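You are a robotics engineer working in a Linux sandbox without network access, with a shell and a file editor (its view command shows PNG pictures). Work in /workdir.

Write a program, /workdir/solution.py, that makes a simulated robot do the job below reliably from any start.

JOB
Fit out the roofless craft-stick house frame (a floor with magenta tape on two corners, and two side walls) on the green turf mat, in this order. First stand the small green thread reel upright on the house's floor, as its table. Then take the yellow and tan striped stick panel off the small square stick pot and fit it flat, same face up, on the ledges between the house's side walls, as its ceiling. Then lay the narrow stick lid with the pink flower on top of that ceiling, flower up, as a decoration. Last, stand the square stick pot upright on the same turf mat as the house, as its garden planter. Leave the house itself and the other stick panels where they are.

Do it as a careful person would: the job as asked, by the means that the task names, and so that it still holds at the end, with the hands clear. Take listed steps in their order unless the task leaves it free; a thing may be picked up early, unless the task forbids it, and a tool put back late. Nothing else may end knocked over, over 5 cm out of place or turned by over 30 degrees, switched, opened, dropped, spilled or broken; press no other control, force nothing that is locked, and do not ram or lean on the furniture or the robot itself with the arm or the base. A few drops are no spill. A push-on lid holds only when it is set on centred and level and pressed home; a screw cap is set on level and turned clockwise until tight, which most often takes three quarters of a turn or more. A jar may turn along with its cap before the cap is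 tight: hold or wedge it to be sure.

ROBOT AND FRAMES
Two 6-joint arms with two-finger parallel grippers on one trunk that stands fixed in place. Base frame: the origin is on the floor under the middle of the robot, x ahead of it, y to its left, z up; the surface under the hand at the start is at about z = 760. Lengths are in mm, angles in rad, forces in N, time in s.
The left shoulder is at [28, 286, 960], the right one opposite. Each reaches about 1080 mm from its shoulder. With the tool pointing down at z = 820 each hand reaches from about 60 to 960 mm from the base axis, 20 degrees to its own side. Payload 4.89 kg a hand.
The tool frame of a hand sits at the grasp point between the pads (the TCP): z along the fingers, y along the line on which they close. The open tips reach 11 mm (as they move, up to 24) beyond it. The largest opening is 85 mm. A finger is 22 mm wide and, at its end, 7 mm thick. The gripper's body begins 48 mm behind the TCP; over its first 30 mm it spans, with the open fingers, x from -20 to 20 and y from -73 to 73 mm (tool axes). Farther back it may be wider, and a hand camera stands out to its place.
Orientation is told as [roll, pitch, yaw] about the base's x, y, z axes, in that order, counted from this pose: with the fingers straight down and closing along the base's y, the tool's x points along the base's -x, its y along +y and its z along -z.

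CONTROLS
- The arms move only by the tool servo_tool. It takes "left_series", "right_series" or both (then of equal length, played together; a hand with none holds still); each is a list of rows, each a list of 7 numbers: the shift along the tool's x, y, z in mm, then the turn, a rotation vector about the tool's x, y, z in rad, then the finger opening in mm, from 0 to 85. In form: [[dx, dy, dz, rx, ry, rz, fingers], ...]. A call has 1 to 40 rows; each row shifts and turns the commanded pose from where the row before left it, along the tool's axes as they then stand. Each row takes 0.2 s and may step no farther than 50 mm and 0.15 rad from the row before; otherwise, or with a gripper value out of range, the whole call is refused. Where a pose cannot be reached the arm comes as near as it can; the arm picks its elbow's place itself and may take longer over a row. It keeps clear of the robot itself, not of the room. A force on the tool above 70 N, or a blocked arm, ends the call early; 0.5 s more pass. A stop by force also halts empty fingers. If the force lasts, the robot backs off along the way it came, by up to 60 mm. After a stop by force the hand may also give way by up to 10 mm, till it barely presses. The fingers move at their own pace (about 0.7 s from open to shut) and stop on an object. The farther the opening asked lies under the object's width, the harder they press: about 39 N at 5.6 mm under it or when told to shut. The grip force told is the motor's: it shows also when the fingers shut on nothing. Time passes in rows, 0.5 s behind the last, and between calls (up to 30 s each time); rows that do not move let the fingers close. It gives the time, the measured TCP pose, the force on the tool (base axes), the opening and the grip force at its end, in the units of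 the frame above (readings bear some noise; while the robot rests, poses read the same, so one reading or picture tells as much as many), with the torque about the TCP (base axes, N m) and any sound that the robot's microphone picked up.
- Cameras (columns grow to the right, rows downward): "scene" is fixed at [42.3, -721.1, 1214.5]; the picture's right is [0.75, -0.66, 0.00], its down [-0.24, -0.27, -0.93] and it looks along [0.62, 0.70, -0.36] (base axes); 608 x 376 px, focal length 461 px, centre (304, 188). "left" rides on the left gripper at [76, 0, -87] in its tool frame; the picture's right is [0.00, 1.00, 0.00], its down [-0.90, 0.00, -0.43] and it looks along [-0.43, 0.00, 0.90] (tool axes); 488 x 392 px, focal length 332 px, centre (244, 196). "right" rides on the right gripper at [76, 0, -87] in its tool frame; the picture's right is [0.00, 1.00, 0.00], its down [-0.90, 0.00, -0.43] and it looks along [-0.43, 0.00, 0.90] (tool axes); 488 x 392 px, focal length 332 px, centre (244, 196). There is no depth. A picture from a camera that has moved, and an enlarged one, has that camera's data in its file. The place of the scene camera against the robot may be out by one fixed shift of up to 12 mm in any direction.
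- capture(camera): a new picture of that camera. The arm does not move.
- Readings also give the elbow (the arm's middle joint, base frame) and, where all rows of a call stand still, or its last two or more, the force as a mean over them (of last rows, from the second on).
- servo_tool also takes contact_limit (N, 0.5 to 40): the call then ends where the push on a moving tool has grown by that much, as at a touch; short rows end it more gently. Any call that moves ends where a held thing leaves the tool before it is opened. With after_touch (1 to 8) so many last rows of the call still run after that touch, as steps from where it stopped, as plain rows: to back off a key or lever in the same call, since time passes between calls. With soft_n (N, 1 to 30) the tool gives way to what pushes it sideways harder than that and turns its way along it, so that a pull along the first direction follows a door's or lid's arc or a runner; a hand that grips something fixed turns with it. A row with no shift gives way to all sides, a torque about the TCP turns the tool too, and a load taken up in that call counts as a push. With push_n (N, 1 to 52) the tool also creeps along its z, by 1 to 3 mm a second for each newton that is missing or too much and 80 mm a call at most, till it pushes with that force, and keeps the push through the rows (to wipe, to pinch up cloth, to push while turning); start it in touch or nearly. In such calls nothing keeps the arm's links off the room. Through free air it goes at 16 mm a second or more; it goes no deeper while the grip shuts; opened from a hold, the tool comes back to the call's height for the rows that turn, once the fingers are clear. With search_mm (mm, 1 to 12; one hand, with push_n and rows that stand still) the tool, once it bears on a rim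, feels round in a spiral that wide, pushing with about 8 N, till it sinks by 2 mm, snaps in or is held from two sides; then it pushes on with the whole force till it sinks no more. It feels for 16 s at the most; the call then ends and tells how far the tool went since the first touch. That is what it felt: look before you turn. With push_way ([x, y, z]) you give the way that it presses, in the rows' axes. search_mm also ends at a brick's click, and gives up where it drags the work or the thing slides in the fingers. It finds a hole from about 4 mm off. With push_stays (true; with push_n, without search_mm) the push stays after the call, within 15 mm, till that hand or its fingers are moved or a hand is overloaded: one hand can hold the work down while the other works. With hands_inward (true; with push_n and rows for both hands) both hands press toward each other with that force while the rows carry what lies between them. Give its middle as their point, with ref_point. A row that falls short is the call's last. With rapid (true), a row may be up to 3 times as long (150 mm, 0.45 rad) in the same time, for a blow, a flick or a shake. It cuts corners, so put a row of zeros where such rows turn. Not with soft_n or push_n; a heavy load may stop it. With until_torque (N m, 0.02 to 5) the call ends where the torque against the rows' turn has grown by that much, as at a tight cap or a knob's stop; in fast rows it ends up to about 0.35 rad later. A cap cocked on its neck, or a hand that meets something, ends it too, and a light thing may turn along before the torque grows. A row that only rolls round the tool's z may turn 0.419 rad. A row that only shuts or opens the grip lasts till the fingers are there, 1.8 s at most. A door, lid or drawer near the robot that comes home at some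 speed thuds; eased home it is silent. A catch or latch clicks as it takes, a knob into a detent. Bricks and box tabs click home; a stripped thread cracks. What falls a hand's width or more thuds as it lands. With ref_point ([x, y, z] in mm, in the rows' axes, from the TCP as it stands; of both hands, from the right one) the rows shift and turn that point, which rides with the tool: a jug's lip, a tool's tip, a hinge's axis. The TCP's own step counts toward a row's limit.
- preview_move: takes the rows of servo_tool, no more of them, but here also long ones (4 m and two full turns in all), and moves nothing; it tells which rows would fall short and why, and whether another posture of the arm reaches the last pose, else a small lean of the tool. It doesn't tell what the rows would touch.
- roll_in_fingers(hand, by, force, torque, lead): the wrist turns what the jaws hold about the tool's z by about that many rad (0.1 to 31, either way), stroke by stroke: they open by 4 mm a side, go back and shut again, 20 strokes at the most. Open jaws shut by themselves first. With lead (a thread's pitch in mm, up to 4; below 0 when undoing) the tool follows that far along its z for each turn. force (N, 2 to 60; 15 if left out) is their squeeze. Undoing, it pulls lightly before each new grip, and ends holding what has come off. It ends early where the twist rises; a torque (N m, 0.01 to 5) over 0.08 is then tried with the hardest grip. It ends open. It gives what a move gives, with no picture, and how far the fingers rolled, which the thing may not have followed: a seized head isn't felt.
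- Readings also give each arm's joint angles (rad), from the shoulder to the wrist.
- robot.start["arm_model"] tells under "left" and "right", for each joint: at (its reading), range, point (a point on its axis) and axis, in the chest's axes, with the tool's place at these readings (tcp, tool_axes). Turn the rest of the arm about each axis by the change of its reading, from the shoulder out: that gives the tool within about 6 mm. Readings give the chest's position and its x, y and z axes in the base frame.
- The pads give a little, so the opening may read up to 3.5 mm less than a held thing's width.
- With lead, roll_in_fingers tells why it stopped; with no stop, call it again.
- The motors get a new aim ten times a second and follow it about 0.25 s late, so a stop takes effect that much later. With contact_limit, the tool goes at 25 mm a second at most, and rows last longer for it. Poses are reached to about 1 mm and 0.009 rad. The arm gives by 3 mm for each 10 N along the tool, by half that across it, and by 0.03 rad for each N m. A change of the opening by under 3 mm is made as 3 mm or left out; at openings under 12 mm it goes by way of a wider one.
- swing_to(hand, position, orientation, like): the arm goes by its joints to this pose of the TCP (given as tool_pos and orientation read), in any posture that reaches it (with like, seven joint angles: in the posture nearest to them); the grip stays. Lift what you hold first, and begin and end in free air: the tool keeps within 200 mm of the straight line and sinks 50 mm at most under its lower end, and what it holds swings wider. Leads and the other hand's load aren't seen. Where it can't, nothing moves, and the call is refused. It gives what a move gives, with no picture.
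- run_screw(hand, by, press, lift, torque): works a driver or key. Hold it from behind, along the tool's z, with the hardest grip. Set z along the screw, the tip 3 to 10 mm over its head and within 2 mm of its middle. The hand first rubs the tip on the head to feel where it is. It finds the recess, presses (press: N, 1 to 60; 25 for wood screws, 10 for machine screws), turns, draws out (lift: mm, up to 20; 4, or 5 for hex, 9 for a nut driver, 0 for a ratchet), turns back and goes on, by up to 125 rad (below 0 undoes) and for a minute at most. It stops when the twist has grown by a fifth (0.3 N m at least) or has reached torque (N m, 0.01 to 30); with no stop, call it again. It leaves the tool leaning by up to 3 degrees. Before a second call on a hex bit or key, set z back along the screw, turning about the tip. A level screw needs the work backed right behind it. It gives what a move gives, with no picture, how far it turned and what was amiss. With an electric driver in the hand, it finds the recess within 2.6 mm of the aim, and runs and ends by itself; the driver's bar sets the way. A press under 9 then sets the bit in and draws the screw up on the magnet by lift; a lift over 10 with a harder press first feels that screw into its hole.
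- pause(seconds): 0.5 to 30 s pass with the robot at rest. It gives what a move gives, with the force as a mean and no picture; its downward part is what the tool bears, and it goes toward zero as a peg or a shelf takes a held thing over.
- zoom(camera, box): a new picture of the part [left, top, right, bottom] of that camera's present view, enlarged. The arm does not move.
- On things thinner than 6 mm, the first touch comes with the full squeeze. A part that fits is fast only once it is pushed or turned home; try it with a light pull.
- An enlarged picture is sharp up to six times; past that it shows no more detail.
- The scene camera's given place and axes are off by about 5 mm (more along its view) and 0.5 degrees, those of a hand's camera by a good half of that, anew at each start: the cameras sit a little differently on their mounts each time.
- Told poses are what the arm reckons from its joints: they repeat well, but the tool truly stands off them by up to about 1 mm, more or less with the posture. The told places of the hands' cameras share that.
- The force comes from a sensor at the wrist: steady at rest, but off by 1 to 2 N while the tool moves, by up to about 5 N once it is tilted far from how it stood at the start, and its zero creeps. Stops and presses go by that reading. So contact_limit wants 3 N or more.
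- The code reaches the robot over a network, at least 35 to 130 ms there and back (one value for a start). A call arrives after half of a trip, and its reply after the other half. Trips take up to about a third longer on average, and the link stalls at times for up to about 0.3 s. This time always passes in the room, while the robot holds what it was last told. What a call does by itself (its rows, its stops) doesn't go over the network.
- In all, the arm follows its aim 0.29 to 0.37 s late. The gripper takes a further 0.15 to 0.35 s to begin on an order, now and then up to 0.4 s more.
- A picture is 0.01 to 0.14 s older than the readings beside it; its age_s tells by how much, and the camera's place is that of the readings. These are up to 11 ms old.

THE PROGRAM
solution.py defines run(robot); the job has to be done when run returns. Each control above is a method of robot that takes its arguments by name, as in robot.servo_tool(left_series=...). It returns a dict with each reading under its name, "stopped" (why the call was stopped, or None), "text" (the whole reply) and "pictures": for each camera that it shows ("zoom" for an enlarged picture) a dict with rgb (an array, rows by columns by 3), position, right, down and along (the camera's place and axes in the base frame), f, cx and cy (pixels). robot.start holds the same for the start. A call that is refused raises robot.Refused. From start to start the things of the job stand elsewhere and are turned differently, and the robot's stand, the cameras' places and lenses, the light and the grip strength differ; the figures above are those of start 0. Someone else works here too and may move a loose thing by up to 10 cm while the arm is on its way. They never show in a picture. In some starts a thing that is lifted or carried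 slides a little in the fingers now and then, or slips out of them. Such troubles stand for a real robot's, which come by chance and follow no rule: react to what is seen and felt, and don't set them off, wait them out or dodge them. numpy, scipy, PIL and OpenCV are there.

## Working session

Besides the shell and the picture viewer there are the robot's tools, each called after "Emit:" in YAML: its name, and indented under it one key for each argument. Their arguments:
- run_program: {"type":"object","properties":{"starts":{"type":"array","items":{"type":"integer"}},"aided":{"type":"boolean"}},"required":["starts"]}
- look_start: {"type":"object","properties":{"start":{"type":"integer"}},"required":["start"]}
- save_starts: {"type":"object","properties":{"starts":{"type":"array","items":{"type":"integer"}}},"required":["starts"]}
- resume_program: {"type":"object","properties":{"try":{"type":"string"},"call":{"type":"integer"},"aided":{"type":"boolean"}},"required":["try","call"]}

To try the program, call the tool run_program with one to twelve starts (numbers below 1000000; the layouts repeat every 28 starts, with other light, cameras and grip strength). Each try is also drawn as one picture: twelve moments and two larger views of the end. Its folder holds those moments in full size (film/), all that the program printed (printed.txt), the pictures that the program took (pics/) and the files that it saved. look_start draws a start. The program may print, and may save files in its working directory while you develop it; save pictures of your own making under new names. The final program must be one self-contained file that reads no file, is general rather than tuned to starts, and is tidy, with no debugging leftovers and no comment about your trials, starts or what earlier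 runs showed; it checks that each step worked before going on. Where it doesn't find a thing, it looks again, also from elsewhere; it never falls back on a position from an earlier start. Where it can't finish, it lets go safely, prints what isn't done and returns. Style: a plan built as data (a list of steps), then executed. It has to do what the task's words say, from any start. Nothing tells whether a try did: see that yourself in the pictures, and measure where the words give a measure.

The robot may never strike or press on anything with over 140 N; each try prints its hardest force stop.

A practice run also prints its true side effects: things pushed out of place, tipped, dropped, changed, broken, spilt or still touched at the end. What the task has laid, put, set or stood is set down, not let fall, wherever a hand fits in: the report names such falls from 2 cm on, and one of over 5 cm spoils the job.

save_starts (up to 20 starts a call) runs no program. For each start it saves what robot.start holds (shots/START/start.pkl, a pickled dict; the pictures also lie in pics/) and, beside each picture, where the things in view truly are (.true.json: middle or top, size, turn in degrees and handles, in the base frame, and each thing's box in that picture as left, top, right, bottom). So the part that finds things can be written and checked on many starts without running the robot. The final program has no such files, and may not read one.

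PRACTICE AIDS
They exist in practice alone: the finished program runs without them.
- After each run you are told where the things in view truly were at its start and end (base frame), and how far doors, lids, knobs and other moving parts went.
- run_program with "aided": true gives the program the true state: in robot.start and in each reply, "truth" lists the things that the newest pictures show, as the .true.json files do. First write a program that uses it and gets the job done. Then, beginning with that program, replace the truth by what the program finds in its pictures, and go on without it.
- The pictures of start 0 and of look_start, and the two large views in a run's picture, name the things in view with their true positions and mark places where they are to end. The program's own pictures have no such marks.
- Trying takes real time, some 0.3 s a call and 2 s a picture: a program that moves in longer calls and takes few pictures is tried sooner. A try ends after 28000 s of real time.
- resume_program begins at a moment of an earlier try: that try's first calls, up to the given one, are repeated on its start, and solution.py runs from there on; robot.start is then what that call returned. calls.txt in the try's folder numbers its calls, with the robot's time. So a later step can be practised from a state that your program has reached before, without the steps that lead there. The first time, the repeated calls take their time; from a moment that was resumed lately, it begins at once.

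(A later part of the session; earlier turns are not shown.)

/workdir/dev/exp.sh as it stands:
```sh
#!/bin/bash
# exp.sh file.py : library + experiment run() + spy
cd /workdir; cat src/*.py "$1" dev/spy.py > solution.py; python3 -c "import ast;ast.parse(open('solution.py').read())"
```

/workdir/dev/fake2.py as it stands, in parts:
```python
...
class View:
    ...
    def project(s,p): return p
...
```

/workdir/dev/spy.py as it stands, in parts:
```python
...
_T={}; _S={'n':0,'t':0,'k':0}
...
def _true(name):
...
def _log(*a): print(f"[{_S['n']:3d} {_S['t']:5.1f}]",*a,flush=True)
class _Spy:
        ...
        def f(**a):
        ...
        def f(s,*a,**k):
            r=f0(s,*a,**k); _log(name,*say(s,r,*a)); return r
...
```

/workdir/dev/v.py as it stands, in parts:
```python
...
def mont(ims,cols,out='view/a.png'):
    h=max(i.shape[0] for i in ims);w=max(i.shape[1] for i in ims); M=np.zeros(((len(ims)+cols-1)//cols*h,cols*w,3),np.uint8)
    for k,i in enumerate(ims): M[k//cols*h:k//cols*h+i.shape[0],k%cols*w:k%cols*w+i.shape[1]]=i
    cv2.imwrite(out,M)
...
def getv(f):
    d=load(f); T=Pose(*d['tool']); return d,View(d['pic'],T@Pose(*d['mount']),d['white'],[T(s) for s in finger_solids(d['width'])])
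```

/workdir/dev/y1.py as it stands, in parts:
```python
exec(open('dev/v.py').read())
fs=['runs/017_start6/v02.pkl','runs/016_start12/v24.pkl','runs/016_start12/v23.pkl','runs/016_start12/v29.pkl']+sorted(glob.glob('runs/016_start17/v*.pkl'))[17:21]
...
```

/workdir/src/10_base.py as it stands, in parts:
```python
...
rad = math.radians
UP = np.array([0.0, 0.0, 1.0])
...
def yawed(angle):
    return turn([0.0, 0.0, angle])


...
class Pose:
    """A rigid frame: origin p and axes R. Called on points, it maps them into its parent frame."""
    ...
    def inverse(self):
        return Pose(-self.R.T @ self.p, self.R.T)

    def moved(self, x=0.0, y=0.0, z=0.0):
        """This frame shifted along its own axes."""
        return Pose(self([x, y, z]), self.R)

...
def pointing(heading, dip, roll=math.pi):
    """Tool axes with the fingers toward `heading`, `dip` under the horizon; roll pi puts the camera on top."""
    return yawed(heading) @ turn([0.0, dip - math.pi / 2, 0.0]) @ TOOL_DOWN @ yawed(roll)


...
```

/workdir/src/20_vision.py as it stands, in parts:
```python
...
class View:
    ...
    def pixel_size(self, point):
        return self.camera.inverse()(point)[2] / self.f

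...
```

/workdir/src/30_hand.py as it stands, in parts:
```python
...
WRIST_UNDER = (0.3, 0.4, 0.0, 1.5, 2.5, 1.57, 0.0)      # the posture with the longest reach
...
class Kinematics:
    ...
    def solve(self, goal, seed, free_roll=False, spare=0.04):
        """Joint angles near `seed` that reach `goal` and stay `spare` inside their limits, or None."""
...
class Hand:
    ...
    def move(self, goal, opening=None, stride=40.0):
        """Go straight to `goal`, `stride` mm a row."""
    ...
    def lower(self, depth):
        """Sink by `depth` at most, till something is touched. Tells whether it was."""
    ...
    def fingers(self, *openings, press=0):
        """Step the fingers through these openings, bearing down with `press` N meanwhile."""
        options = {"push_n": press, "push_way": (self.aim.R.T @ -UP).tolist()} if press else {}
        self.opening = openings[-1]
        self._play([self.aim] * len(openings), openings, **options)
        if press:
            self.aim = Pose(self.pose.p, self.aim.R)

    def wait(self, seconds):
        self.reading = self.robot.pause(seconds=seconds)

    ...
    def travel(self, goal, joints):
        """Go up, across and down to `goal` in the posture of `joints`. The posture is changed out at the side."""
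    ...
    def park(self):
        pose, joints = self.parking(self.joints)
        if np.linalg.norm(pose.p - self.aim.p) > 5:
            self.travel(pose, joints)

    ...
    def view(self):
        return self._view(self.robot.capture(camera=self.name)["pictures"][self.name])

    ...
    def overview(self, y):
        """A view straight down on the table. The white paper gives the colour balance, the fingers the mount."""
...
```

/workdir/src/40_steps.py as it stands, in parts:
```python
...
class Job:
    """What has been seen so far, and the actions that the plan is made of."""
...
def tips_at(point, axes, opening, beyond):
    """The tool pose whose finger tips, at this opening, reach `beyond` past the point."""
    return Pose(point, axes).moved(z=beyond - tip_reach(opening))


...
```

View /tmp/a.png

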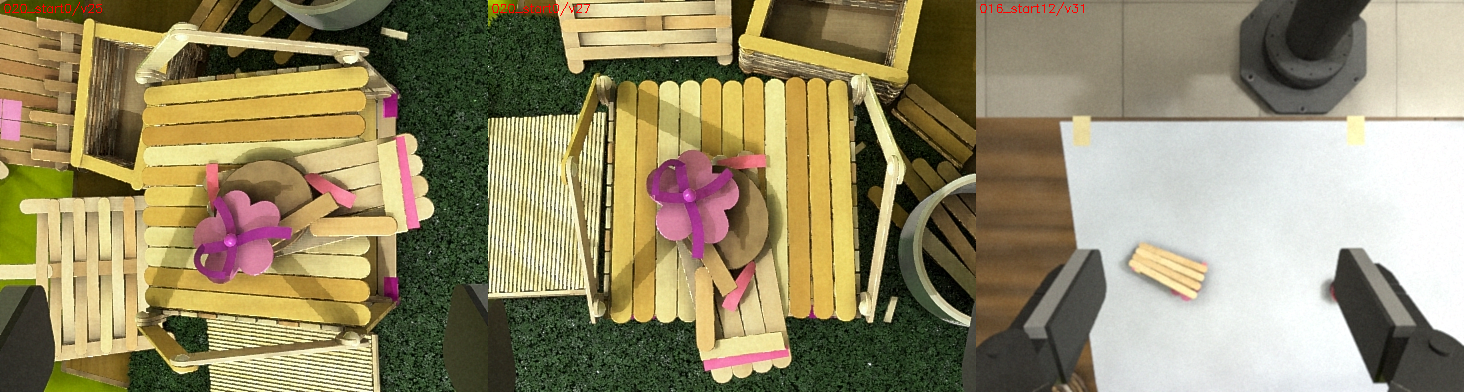

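```bash
cd /workdir && cat > dev/x3.py <<'E'

def run(robot):
    job=Job(robot); h=job.right; N='flower lid'
    job.left.park(); h.overview(-300)
    def grip(x,dip):
        pose=tips_at([x,-0.7-(x+36)*0.02,0],pointing(0,rad(dip),math.pi),54,0).moved(x=11); return pose+5*UP
    home=None
    for x,dip,shut in ((-36,75,35),(-12,75,35),(-12,75,0),(-12,75,38),(-12,60,0),(15,75,0),(-36,75,0),(-12,75,35),(-20,75,0)):
        try:
            for k in range(4):
                P=_true('lid'); g=P@grip(x,dip); q=h.arm.solve(g+UP*60,WRIST_UNDER,True); h.opening=54
                if h.aim.p[2]>900: h.travel(g+UP*30,q)
                else: h.move(g+UP*30)
                h.view(); h.wait(.5)
                if np.linalg.norm(_true('lid').p-P.p)<3: break
            if _T[N]['tilt']>20: return
            h.move(g,stride=12); h.lower(12); h.fingers(50,47,44,41,38,shut,shut,shut,press=4)
            g=h.aim; out=f'x {x} dip {dip} shut {shut} w {h.width} g {h.reading["right_grasp_force"]}:'
            if home is None: home=Pose([470,-300,0],yawed(rad(20)))
            g2=Pose(home.p+[0,0,760],home.R)@P.inverse()@g
            h.move(g+UP*35,stride=8); t0=h.pose.inverse()(_T[N]['centre'])
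            for k in range(10):
                h.move(g2+[0,60*(-1)**k,35],stride=20); d=h.pose.inverse()(_T[N]['centre'])-t0
                out+=f" {_T[N]['tilt']}/{d[2]:.0f}"
            h.move(g2+UP*8,stride=12); h.lower(14)
        except Trouble as e: out+=' LOST' if 'left the tool' in str(e) else str(e)
        _log('RES',out); h.fingers(54,54); h.move(h.aim+UP*40); h.wait(.5)
E
dev/exp.sh dev/x3.py
```

```text
(no output)
```

Emit:
run_program:
  starts: [0,1]
  aided: true

```text
start 0: the program ran to its end; ended at 249 s after 154 calls; force stops 0; side effects: none; picture: runs/021_start0/film.png
truly, at the start (base frame, mm): green thread reel middle [475.0, -159.0, 770.0], turned 108.0 degrees; house frame floor top [845.0, -12.0, 857.0], turned -86.0 degrees; striped stick panel middle [552.0, 130.0, 807.0], turned -90.0 degrees; house frame ledges top [845.0, -12.0, 928.0], turned -86.0 degrees; flower lid middle [361.0, -237.0, 773.0], turned 131.0 degrees; top of the striped panel top [552.0, 130.0, 809.0], turned -90.0 degrees; square stick pot middle [551.0, 130.0, 783.0], turned -90.0 degrees; green turf mat middle [828.0, -37.0, 833.0], turned -90.0 degrees; roof panel middle [922.0, -241.0, 895.0], turned -109.0 degrees; white tape liner middle [735.0, -343.0, 832.0], its own corners [[741.0, -319.0, 831.0], [699.0, -392.0, 829.0], [718.0, -377.0, 831.0], [777.0, -305.0, 837.0]], 100% lying open; white tape liner middle [787.0, -268.0, 838.0], its own corners [[787.0, -234.0, 837.0], [770.0, -296.0, 836.0], [792.0, -279.0, 838.0], [793.0, -232.0, 838.0]], 100% lying open; white tape liner middle [771.0, -309.0, 834.0], its own corners [[741.0, -272.0, 834.0], [791.0, -351.0, 830.0], [801.0, -346.0, 833.0], [764.0, -284.0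, 839.0]], 100% lying open; craft stick middle [805.0, -252.0, 840.0], turned -168.0 degrees; craft stick middle [802.0, -241.0, 838.0], turned -81.0 degrees; craft stick middle [795.0, -291.0, 831.0], turned -40.0 degrees; craft stick middle [818.0, -263.0, 838.0], turned -137.0 degrees
truly, at the end (base frame, mm): green thread reel middle [475.0, -159.0, 770.0], turned 108.0 degrees; house frame floor top [845.0, -12.0, 857.0], turned -86.0 degrees; striped stick panel middle [552.0, 130.0, 807.0], turned -90.0 degrees; house frame ledges top [845.0, -12.0, 928.0], turned -86.0 degrees; flower lid middle [474.0, -314.0, 773.0], turned 27.0 degrees; top of the striped panel top [552.0, 130.0, 809.0], turned -90.0 degrees; square stick pot middle [551.0, 130.0, 783.0], turned -90.0 degrees; green turf mat middle [828.0, -37.0, 833.0], turned -90.0 degrees; roof panel middle [922.0, -241.0, 895.0], turned -109.0 degrees; maroon bottle cap middle [550.0, -130.0, 766.0], turned -90.0 degrees; white tape liner middle [735.0, -343.0, 832.0], its own corners [[741.0, -319.0, 831.0], [699.0, -392.0, 829.0], [718.0, -377.0, 831.0], [777.0, -305.0, 837.0]], 100% lying open; white tape liner middle [771.0, -309.0, 834.0], its own corners [[741.0, -272.0, 834.0], [791.0, -351.0, 830.0], [801.0, -346.0, 833.0], [764.0, -284.0, 839.0]], 100% lying open; white tape liner middle [787.0, -268.0, 838.0], its own corners [[787.0, -234.0, 837.0], [770.0, -296.0, 836.0], [792.0, -279.0, 838.0], [793.0, -232.0, 838.0]], 100% lying open; craft stick middle [795.0, -291.0, 831.0], turned -40.0 degrees; white tape liner middle [788.0, -344.0, 831.0], its own corners [[784.0, -336.0, 831.0], [766.0, -362.0, 831.0], [815.0, -342.0, 832.0], [816.0, -332.0, 830.0]], 100% lying open; craft stick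 middle [802.0, -241.0, 838.0], turned -81.0 degrees
truly, parts that move: bead box lid turns from 0 (shut) to 150 (open) degrees: -0 at the start, -0 to -0 on the way, -0 at the end

start 1: the program ran to its end; ended at 198 s after 126 calls; force stops 0; side effects: none; picture: runs/021_start1/film.png
truly, at the start (base frame, mm): green thread reel middle [594.0, 3.0, 770.0], turned -73.0 degrees; house frame floor top [895.0, 38.0, 857.0], turned -86.0 degrees; striped stick panel middle [602.0, 180.0, 807.0], turned -90.0 degrees; house frame ledges top [895.0, 38.0, 928.0], turned -86.0 degrees; flower lid middle [481.0, -343.0, 773.0], turned 27.0 degrees; top of the striped panel top [602.0, 180.0, 809.0], turned -90.0 degrees; square stick pot middle [601.0, 180.0, 783.0], turned -90.0 degrees; green turf mat middle [878.0, 13.0, 833.0], turned -90.0 degrees; roof panel middle [972.0, -191.0, 895.0], turned -109.0 degrees; braided stick pot middle [854.0, 393.0, 887.0], turned -90.0 degrees; pen stand with a star middle [759.0, 342.0, 802.0], turned -114.0 degrees; pink-lined stick pot middle [915.0, 373.0, 883.0], turned -90.0 degrees; olive lattice basket middle [890.0, 345.0, 857.0], turned -122.0 degrees; maroon bottle cap middle [600.0, -80.0, 766.0], turned -90.0 degrees; pink tin middle [842.0, 540.0, 830.0], turned -90.0 degrees; small brown stand middle [894.0, 337.0, 797.0], turned -122.0 degrees
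truly, at the end (base frame, mm): house frame floor top [895.0, 38.0, 857.0], turned -86.0 degrees; striped stick panel middle [602.0, 180.0, 807.0], turned -90.0 degrees; house frame ledges top [895.0, 38.0, 928.0], turned -86.0 degrees; flower lid middle [463.0, -308.0, 773.0], turned 27.0 degrees; top of the striped panel top [602.0, 180.0, 809.0], turned -90.0 degrees; green turf mat middle [878.0, 13.0, 833.0], turned -90.0 degrees; roof panel middle [972.0, -191.0, 895.0], turned -109.0 degrees; white tape liner middle [785.0, -293.0, 832.0], its own corners [[791.0, -269.0, 831.0], [749.0, -342.0, 829.0], [768.0, -327.0, 831.0], [827.0, -255.0, 837.0]], 100% lying open; round jute trivet middle [762.0, -492.0, 763.0], turned -90.0 degrees; white tape liner middle [821.0, -259.0, 834.0], its own corners [[791.0, -222.0, 834.0], [841.0, -301.0, 830.0], [851.0, -296.0, 833.0], [815.0, -234.0, 839.0]], 100% lying open; white tape liner middle [838.0, -294.0, 831.0], its own corners [[834.0, -286.0, 831.0], [816.0, -312.0, 831.0], [865.0, -292.0, 832.0], [866.0, -282.0, 830.0]], 100% lying open; white tape liner middle [837.0, -218.0, 838.0], its own corners [[837.0, -184.0, 837.0], [820.0, -246.0, 836.0], [842.0, -229.0, 838.0], [843.0, -182.0, 838.0]], 100% lying open; craft stick middle [845.0, -241.0, 831.0], turned -40.0 degrees; bead box lid middle [856.0, -331.0, 857.0], turned to -0.0 degrees (shut 0.0, open 150.0); clear bead box middle [856.0, -331.0, 842.0], turned -140.0 degrees; craft stick middle [852.0, -191.0, 838.0], turned -81.0 degrees
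truly, parts that move: bead box lid turns from 0 (shut) to 150 (open) degrees: -0 at the start, -0 to -0 on the way, -0 at the end
```

```bash
cd /workdir && for r in runs/021_*; do echo $r; grep -h "RES\|Error" $r/log.txt | cut -c1-160; done
```

```text
runs/021_start0
[ 12  20.7] RES x -36 dip 75 shut 35 w 40.8 g 23.5: LOST
[ 23  35.5] RES x -12 dip 75 shut 35 w 40.5 g 23.2: LOST
[ 45  73.2] RES x -12 dip 75 shut 0 w 40.5 g 38.2: 0/1 0/0 0/-0 0/0 0/0 0/0 0/0 0/0 0/0 0/-0
[ 63 102.4] RES x -12 dip 75 shut 38 w 40.8 g 19.0: 0/0 0/0 0/0 0/0 0/-0 0/0 0/-0 LOST
[ 66 106.4] RES x -12 dip 75 shut 38 w 40.8 g 19.0: 0/0 0/0 0/0 0/0 0/-0 0/0 0/-0 LOSTthe right arm has no straight way to its next pose
[ 88 142.3] RES x 15 dip 75 shut 0 w 45.6 g 37.4: 5/-1 4/-1 7/2 7/2 7/2 7/3 7/2 7/3 8/3 8/2
[110 179.1] RES x -36 dip 75 shut 0 w 40.8 g 35.9: 0/-0 0/-1 2/-0 2/-1 2/-0 2/-1 2/-1 2/-0 5/-1 5/-1
[132 215.6] RES x -12 dip 75 shut 35 w 40.5 g 25.9: 0/-0 0/0 0/-0 0/-0 0/-0 0/-1 0/-0 0/0 0/-0 0/-0
[151 245.3] RES x -20 dip 75 shut 0 w 39.6 g 37.7: 0/0 0/0 0/0 0/0 0/0 0/0 0/-0 0/-0 LOST
runs/021_start1
[ 19  32.7] RES x -36 dip 75 shut 35 w 44.7 g 0.1: 0/-1 0/-0 0/0 0/0 0/0 0/-0 LOST
[ 31  49.8] RES x -12 dip 75 shut 35 w 40.3 g 18.0: 0/-0 LOST
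[ 50  81.7] RES x -12 dip 75 shut 0 w 40.3 g 32.3: 0/-0 0/-1 0/-0 0/-1 0/-0 0/-0 0/-0 0/0 LOST
[ 63 101.5] RES x -12 dip 75 shut 38 w 40.8 g 17.4: 0/0 0/0 LOST
[ 66 105.0] RES x -12 dip 75 shut 38 w 40.8 g 17.4: 0/0 0/0 LOSTthe right arm has no straight way to its next pose
[ 81 127.3] RES x 15 dip 75 shut 0 w 45.5 g 31.9: 5/0 5/0 5/0 5/-0 LOST
[103 165.8] RES x -36 dip 75 shut 0 w 40.8 g 31.3: 0/-0 0/-0 0/-0 0/-0 0/-0 0/0 0/-1 0/-0 0/-1 0/0
[113 180.1] RES x -12 dip 75 shut 35 w 40.8 g 17.4: LOST
[123 194.0] RES x -20 dip 75 shut 0 w 39.5 g 32.0: LOST
```

```bash
cd /workdir && cat > dev/x3.py <<'E'

def run(robot):
    job=Job(robot); h=job.right
    job.left.park(); h.overview(-150)
    def grip(x,dip):
        pose=tips_at([x,-0.7-(x+36)*0.02,0],pointing(0,rad(dip),math.pi),54,0).moved(x=11); return pose+5*UP
    def goto(name,f):
        for k in range(4):
            P=_true(name); g=f(P); q=h.arm.solve(g+UP*60,WRIST_UNDER,True); h.opening=54
            if h.aim.p[2]<860: h.move(h.aim+UP*(860-h.aim.p[2]))
            h.travel(g+UP*30,q) if h.aim.p[2]>900 else (h.move(g+UP*70),h.move(g+UP*30))
            h.view(); h.wait(.5)
            if np.linalg.norm(_true(name).p-P.p)<3: return P,g
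    def shake(N,g2,n,out):
        t0=h.pose.inverse()(_T[N]['centre']); out+=f' w {h.width} g {h.reading["right_grasp_force"]} {t0}:'
        try:
            for k in range(n):
                h.move(g2+[0,60*(-1)**k,0],stride=20); d=h.pose.inverse()(_T[N]['centre'])-t0
                out+=f" {_T[N]['tilt']}/{d[0]:.0f}/{d[2]:.0f}"
        except Trouble as e: out+=' LOST' if 'left the tool' in str(e) else str(e)
        _log('RES',out.replace('-0','0'))
    pan=_true('panel')
    P,g=goto('reel',lambda P:tips_at(P([0,0,3]),pointing(0,rad(85)),32,0))
    h.move(g,stride=12); h.fingers(40,0,0); h.move(g+UP*35,stride=8)
    shake('green thread reel',Pose([440,-60,g.p[2]+35],g.R),24,'reel')
    h.lower(40); h.fingers(54,54); h.move(h.aim+UP*60); h.overview(-300)
    for rep in range(5):
        try:
            P,g=goto('lid',lambda P:P@grip(-42,75))
            if _T['flower lid']['tilt']>20: return
            h.move(g,stride=12); h.lower(12); h.fingers(50,47,44,41,38,0,0,0,press=4); g=h.aim; hold=P.inverse()@g
            on=Pose(pan([-57+20,-20,0]),np.eye(3))@hold
            h.move(g+UP*25,stride=8); h.move(Pose(on.p+[-70,-130,-24],on.R)); h.move(Pose(on.p+[-70,-130,8],on.R),stride=8); h.move(on+UP*8); h.lower(14)
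            h.fingers(50,50); h.move(h.aim+UP*-9+[-3,0,0],stride=5); h.fingers(46,43,0,0); g=h.aim
            h.move(g+UP*15,stride=8); h.move(g+[-60,-160,15],stride=20); g2=Pose([450,-280,g.p[2]-14],g.R); h.move(g2,stride=20)
            shake('flower lid',g2,24,'deep')
            h.lower(40)
        except Trouble as e: _log('RES prep',str(e)[:130])
        h.fingers(54,54); h.move(h.aim+UP*40); h.wait(.5)
E
dev/exp.sh dev/x3.py
```

```text
(no output)
```

Emit:
run_program:
  starts: [1]
  aided: true

```text
start 1: the program ran to its end; ended at 139 s after 79 calls; force stops 0; side effects: none; picture: runs/022_start1/film.png
truly, at the start (base frame, mm): green thread reel middle [594.0, 3.0, 770.0], turned -73.0 degrees; house frame floor top [895.0, 38.0, 857.0], turned -86.0 degrees; striped stick panel middle [602.0, 180.0, 807.0], turned -90.0 degrees; house frame ledges top [895.0, 38.0, 928.0], turned -86.0 degrees; flower lid middle [481.0, -343.0, 773.0], turned 27.0 degrees; top of the striped panel top [602.0, 180.0, 809.0], turned -90.0 degrees; square stick pot middle [601.0, 180.0, 783.0], turned -90.0 degrees; green turf mat middle [878.0, 13.0, 833.0], turned -90.0 degrees; roof panel middle [972.0, -191.0, 895.0], turned -109.0 degrees; braided stick pot middle [854.0, 393.0, 887.0], turned -90.0 degrees; pen stand with a star middle [759.0, 342.0, 802.0], turned -114.0 degrees; pink-lined stick pot middle [915.0, 373.0, 883.0], turned -90.0 degrees; olive lattice basket middle [890.0, 345.0, 857.0], turned -122.0 degrees; maroon bottle cap middle [600.0, -80.0, 766.0], turned -90.0 degrees; pink tin middle [842.0, 540.0, 830.0], turned -90.0 degrees; small brown stand middle [894.0, 337.0, 797.0], turned -122.0 degrees
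truly, at the end (base frame, mm): green thread reel middle [436.0, 0.0, 770.0], turned -67.0 degrees; house frame floor top [895.0, 38.0, 857.0], turned -86.0 degrees; striped stick panel middle [633.0, 259.0, 786.0], turned -99.0 degrees; house frame ledges top [895.0, 38.0, 928.0], turned -86.0 degrees; flower lid middle [535.0, 151.0, 797.0], turned 3.0 degrees; top of the striped panel top [633.0, 259.0, 788.0], turned -99.0 degrees; square stick pot middle [603.0, 179.0, 783.0], turned -88.0 degrees; green turf mat middle [878.0, 13.0, 833.0], turned -90.0 degrees; roof panel middle [972.0, -191.0, 895.0], turned -109.0 degrees; maroon bottle cap middle [600.0, -80.0, 766.0], turned -90.0 degrees; pen stand with a star middle [759.0, 342.0, 802.0], turned -114.0 degrees; skewer panel middle [897.0, 157.0, 840.0], turned -83.0 degrees; stick house frame middle [895.0, 38.0, 915.0], turned -86.0 degrees; pink tin middle [842.0, 540.0, 830.0], turned -90.0 degrees; braided stick pot middle [854.0, 393.0, 887.0], turned -90.0 degrees; small brown stand middle [894.0, 337.0, 797.0], turned -122.0 degrees
truly, parts that move: bead box lid turns from 0 (shut) to 150 (open) degrees: -0 at the start, -0 to -0 on the way, -0 at the end
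```

```bash
cd /workdir && for r in runs/022_*; do echo $r; grep -h "RES\|Error\|Trouble" $r/log.txt | cut -c1-260; done
```

```text
runs/022_start1
[ 27  48.5] RES reel w 31.2 g 32.8 [ 0.4 0.2 16.5]: 0/0/-1 0/0/1 0/0/0 0/0/0 0/0/0 0/0/0 0/1/0 0/0/0 0/0/0 0/0/0 0/0/0 0/1/0 0/1/0 0/0/0 0/1/0 LOST
[ 53 107.0] RES prep the right arm has no straight way to its next pose
[ 72 132.2] RES prep the right hand did not get where it was sent (stopped in row 2 (right hand): the held thing left the tool; the commanded pose is n
```

```bash
cd /workdir && python3 - <<'E'
exec(open('dev/v.py').read())
ims=[]
for f in ['016_start6/v23','016_start6/v25','016_start6/v27','016_start6/v29','016_start6/v31','016_start6/v32','020_start14/v22','020_start14/v24','020_start11/v24','020_start19/v24','020_start8/v24','020_start18/v26']:
    d,v=getv('runs/'+f+'.pkl'); c=np.array(d['truth']['square stick pot']['centre'],float); u=v.project(c); s=55/v.pixel_size(c)
    M=np.array([[120/s,0,120-120/s*u[0]],[0,120/s,120-120/s*u[1]]]); i=cv2.warpAffine(np.ascontiguousarray(d['pic']['rgb'][...,::-1]),M,(240,240),flags=cv2.INTER_CUBIC)
    cv2.putText(i,f,(3,12),0,0.4,(0,0,255),1); ims.append(i)
mont(ims,6,'/tmp/a.png')
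E
```

```text
(no output)
```

View /tmp/a.png

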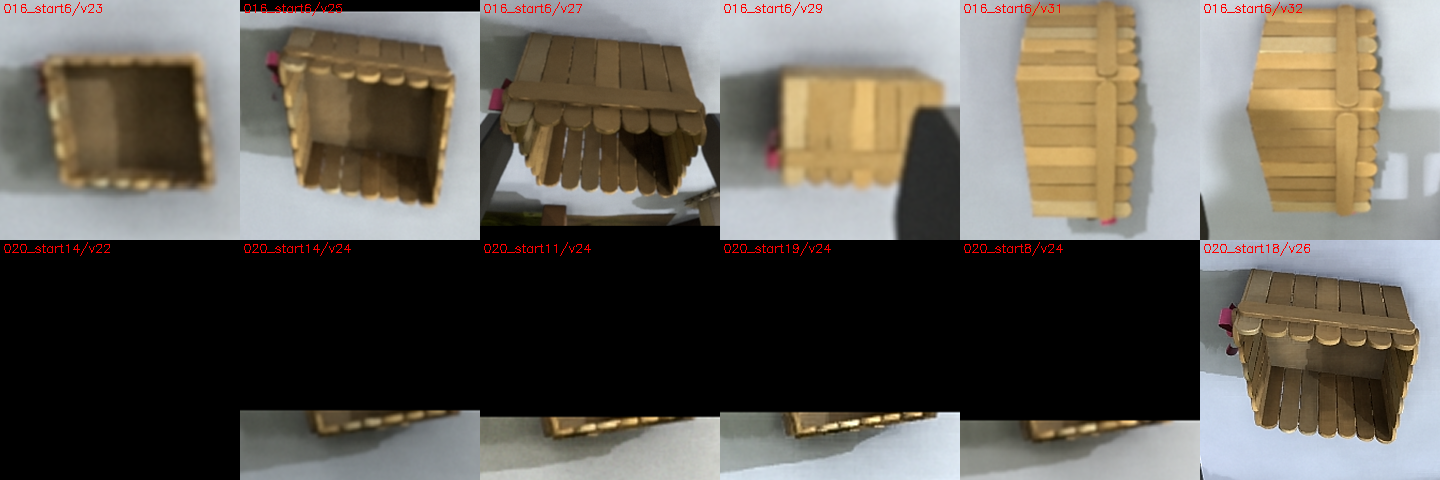

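```bash
cd /workdir && ls && cat mk.sh && wc -l src/* && cat src/10_base.py src/20_vision.py
```

```text
__pycache__
dev
mk.sh
pics
runs
shots
solution.py
src
src_v1
start0
view
#!/bin/bash
cd /workdir; if [ "$1" = final ]; then cat src/*.py > solution.py; else cat src/*.py dev/spy.py > solution.py; fi; python -m py_compile solution.py
   85 src/10_base.py
  171 src/20_vision.py
  117 src/25_things.py
  257 src/30_hand.py
  377 src/40_steps.py
 1007 total
"""Fit out the craft-stick house: reel on its floor, panel on its ledges, lid on the panel, pot on the mat."""
import itertools
import math
from collections import namedtuple
from contextlib import suppress

import cv2
import numpy as np
from scipy import ndimage, optimize
from scipy.spatial.transform import Rotation

rad = math.radians
UP = np.array([0.0, 0.0, 1.0])
TOOL_DOWN = np.diag([-1.0, 1.0, -1.0])


class Trouble(Exception):
    """A step did not go as it should; the message says how."""


# ---------------------------------------------------------------- geometry

def turn(vector):
    return Rotation.from_rotvec(vector).as_matrix()


def turn_vector(matrix):
    return Rotation.from_matrix(matrix).as_rotvec()


def yawed(angle):
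    return turn([0.0, 0.0, angle])


def wrap(angle, period=2 * math.pi):
    return (angle + period / 2) % period - period / 2


def squared_up(matrix):
    u, _, v = np.linalg.svd(matrix)
    return u @ v


class Pose:
    """A rigid frame: origin p and axes R. Called on points, it maps them into its parent frame."""

    def __init__(self, p=(0, 0, 0), R=np.eye(3)):
        self.p, self.R = np.array(p, float), np.array(R, float)

    def __call__(self, points):
        return np.asarray(points, float) @ self.R.T + self.p

    def __matmul__(self, other):
        return Pose(self(other.p), self.R @ other.R)

    def __add__(self, shift):
        return Pose(self.p + shift, self.R)

    def inverse(self):
        return Pose(-self.R.T @ self.p, self.R.T)

    def moved(self, x=0.0, y=0.0, z=0.0):
        """This frame shifted along its own axes."""
        return Pose(self([x, y, z]), self.R)

    @property
    def yaw(self):
        return math.atan2(self.R[1, 0], self.R[0, 0])

    @property
    def tilt(self):
        return math.acos(np.clip(self.R[2, 2], -1, 1))

    def level(self):
        return Pose(self.p, yawed(self.yaw))


def pointing(heading, dip, roll=math.pi):
    """Tool axes with the fingers toward `heading`, `dip` under the horizon; roll pi puts the camera on top."""
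    return yawed(heading) @ turn([0.0, dip - math.pi / 2, 0.0]) @ TOOL_DOWN @ yawed(roll)


def tip_reach(opening):
    """How far the finger tips stand beyond the TCP; they swing on 57.5 mm links."""
    return math.sqrt(57.5 ** 2 - (opening / 2 - 5.7) ** 2) - 33.0


# ---------------------------------------------------------------- pictures

LIGHT, WOOD, PALE, GREEN, PINK, MAGENTA, TURF, PAPER = range(8)


def ramp(value, low, high):
    return np.clip((value - low) / (high - low), 0, 1)


class View:
    """A picture with its camera's pose, split into maps that tell how much each pixel has of a colour."""

    def __init__(self, picture, camera, white, hiding=()):
        self.camera, self.f = camera, picture["f"]
        self.centre = np.array([picture["cx"], picture["cy"]]) - 0.5
        smooth = cv2.GaussianBlur(picture["rgb"].astype(np.float32), (0, 0), 0.7) / white
        light = smooth.mean(axis=2)
        r, g, b = smooth.transpose(2, 0, 1) / (3 * light + 0.1)
        self.maps = np.array([
            ramp(light, 0.1, 1.0),
            ramp(r - b, 0.05, 0.14) * ramp(r - g, -0.05, -0.01) * ramp(g - b, 0.02, 0.06),
            ramp(b / (g + 1e-3), 0.42, 0.7),
            ramp(g - r, 0.04, 0.2) * ramp(b - r, -0.05, 0.0),
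            ramp(r + b - 2 * g, 0.04, 0.18),
            ramp(r + b - 2 * g, -0.03, 0.6),
            ramp(g - r, -0.01, 0.03) * ramp(light, 0.65, 0.5) * ramp(g - b, 0.0, 0.03),
            ramp(np.maximum(abs(r - g), abs(b - g)), 0.09, 0.05) * ramp(light, 0.2, 0.3),
        ], np.float32)
        hidden = np.zeros(light.shape, np.uint8)
        for solid in hiding:
            cv2.fillConvexPoly(hidden, cv2.convexHull(self.project(solid).round().astype(np.int32)), 1)
        self.maps[:, hidden > 0] = np.nan

    def project(self, points):
        local = self.camera.inverse()(points)
        return self.centre + self.f * local[..., :2] / np.maximum(local[..., 2:], 1.0)

    def on_level(self, pixels, z):
        """Where the rays through these pixels meet the height z."""
        flat = (np.asarray(pixels, float) - self.centre) / self.f
        rays = np.concatenate([flat, np.ones_like(flat[..., :1])], axis=-1) @ self.camera.R.T
        return self.camera.p + rays * (z - self.camera.p[2]) / np.minimum(rays[..., 2:], -1e-3)

    def pixel_size(self, point):
        return self.camera.inverse()(point)[2] / self.f

    def sample(self, colour, pixels):
        """How much of `colour` these pixels have; NaN where they are out of sight."""
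        u, v = np.moveaxis(pixels, -1, 0)
        return ndimage.map_coordinates(self.maps, [np.broadcast_to(colour, u.shape), v, u], order=1, cval=np.nan)

    def patches(self, colour, threshold=0.5):
        """The centre and radius, in pixels, of the largest circle in each patch of this colour."""
        mask = cv2.morphologyEx((self.maps[colour] > threshold).astype(np.uint8), cv2.MORPH_CLOSE, np.ones((3, 3)))
        labels, count = ndimage.label(ndimage.binary_fill_holes(mask))
        depth = cv2.distanceTransform(np.pad(labels > 0, 1).astype(np.uint8), cv2.DIST_L2, 5)[1:-1, 1:-1]
        peaks = ndimage.maximum_position(depth, labels, range(1, count + 1)) if count else []
        return [(np.array(peak[::-1], float), depth[peak]) for peak in peaks]


class Edges:
    """Points on a thing's edges, each with the colour that ends there and the directions outward and along."""

    def __init__(self, rows):
        self.rows = np.array(rows, float)
        self.colour = self.rows[:, 0]
        self.points, self.outward, self.along = self.rows[:, 1:4], self.rows[:, 4:7], self.rows[:, 7:]

    def __add__(self, other):
        return Edges(np.r_[self.rows, other.rows])

    def seen(self, view, pose):
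        """The points' pixels, and for each the step in pixels that leads 1 mm out across the edge."""
        pixels = view.project(pose(self.points))
        normal = (view.project(pose(self.points + self.along)) - pixels)[:, ::-1] * [1, -1]
        side = np.sign((normal * (view.project(pose(self.points + self.outward)) - pixels)).sum(axis=1))
        return pixels, normal * (side / (np.linalg.norm(normal, axis=1) * view.pixel_size(pose.p) + 1e-9))[:, None]


def joined(parts):
    return sum(parts[1:], parts[0])


def edge(colour, start, end, outward, spacing=4.0):
    start, span = np.array(start, float), np.subtract(end, start)
    length = np.linalg.norm(span)
    count = max(1, round(length / spacing))
    return Edges([[colour, *(start + span * (k + 0.5) / count), *outward, *(span / length)] for k in range(count)])


def rim(colour, corners, z, spacing=4.0):
    """Level edges from corner to corner, with the colour on their left."""
    sides = []
    for (x0, y0), (x1, y1) in zip(corners, corners[1:]):
        outward = np.array([y1 - y0, x0 - x1, 0]) / math.hypot(x1 - x0, y1 - y0)
        sides.append(edge(colour, (x0, y0, z), (x1, y1, z), outward, spacing))
    return joined(sides)


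def circle(x, y, radius, count=24, start=0.0, span=2 * math.pi):
    return [(x + radius * math.cos(a), y + radius * math.sin(a)) for a in start + np.linspace(0, span, count + 1)]


def block(xs, ys, zs):
    return np.array([(x, y, z) for x in xs for y in ys for z in zs], float)


def agreement(view, edges, pose, gap=2.0, shifts=np.zeros(3)):
    """From 0 to 1, how well the picture shows these edges at `pose`, for each of the `shifts`."""
    pixels, step = view.project(pose(edges.points) + shifts[..., None, :]), gap * edges.seen(view, pose)[1]
    fall = view.sample(edges.colour, pixels - step) - view.sample(edges.colour, pixels + step)
    return np.nansum(fall, axis=-1) / np.maximum(np.isfinite(fall).sum(axis=-1), 0.6 * len(edges.rows))


def refine(view, edges, pose, free=(0, 1, 5), reaches=(4, 3, 2, 2)):
    """Move `pose` till its edges lie on the picture's. `free` picks from its shifts (0-2) and turns (3-5)."""
    def nudged(values):
        change = np.zeros(6)
        change[list(free)] = values
        return pose @ Pose(change[:3], turn(change[3:] / 50))

    for reach in reaches:
        pixels, step = edges.seen(view, pose)
        offsets = np.linspace(-reach, reach, 21)
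        fall = np.maximum(-np.diff(view.sample(edges.colour, pixels + offsets[:, None, None] * step), axis=0), 0)
        fall = np.where(np.isfinite(fall).all(axis=0), fall, 0)
        found = (offsets[1:] - reach / 20) @ fall ** 3 / ((fall ** 3).sum(axis=0) + 1e-12)
        weight = np.minimum(fall.sum(axis=0) / 0.5, 1)

        def misfit(values):
            moved = ((view.project(nudged(values)(edges.points)) - pixels) * step).sum(axis=1)
            return np.r_[weight * (moved * view.pixel_size(pose.p) ** 2 - found), 0.05 * values]

        pose = nudged(optimize.least_squares(misfit, np.zeros(len(free)), loss="cauchy", f_scale=reach / 4).x)
    return pose


def grid(*axes):
    return np.stack(np.meshgrid(*axes, indexing="ij"), axis=-1).reshape(-1, len(axes))


def finger_edges(opening):
    """The outline of the dark finger pads against something lighter, in the tool's frame."""
    tip, parts = tip_reach(opening), []
    for side in (-1, 1):
        y = side * opening / 2
        parts += [edge(LIGHT, (-6, y, tip), (6, y, tip), (0, 0, -1), 1.5),
                  edge(LIGHT, (-11, y, tip - 7), (-11, y, tip - 25), (1, 0, 0), 2),
                  edge(LIGHT, (9.8, y + side, tip - 1.2), (9.8, y + 5 * side, tip - 1.2), (-1, 0, -1), 0.7)]
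    return joined(parts)


def finger_solids(opening):
    """What the gripper hides from its own camera, in the tool's frame."""
    half, tip = opening / 2, tip_reach(opening)
    for side in (-1, 1):
        yield block((-12, 12), (side * (half - 1), side * (half + 9)), (tip + 1, tip - 38))
        yield np.r_[block((-14, 14), (side * half, side * (half + 14)), (tip - 14,)),
                    block((-14, 14), (side * half, side * (half + 28)), (tip - 40,)),
                    block((-20, 20), (side * half, side * 75), (-60,))]


def mount_from_fingers(view, opening):
    """How clearly the fingers show in a view given in the tool's frame, and where the camera then really sits."""
    edges, steps = finger_edges(opening), np.arange(-9, 9.1, 1.0)
    shifts = grid(steps, steps, 1.5 * steps[::2]) @ view.camera.R.T
    tool = Pose(shifts[agreement(view, edges, Pose(), 1.5, shifts).argmax()])
    tool = refine(view, edges, tool, (0, 1, 2, 5), (2, 1.5, 1.5, 1.5))
    return agreement(view, edges, tool), tool.inverse() @ view.camera
```

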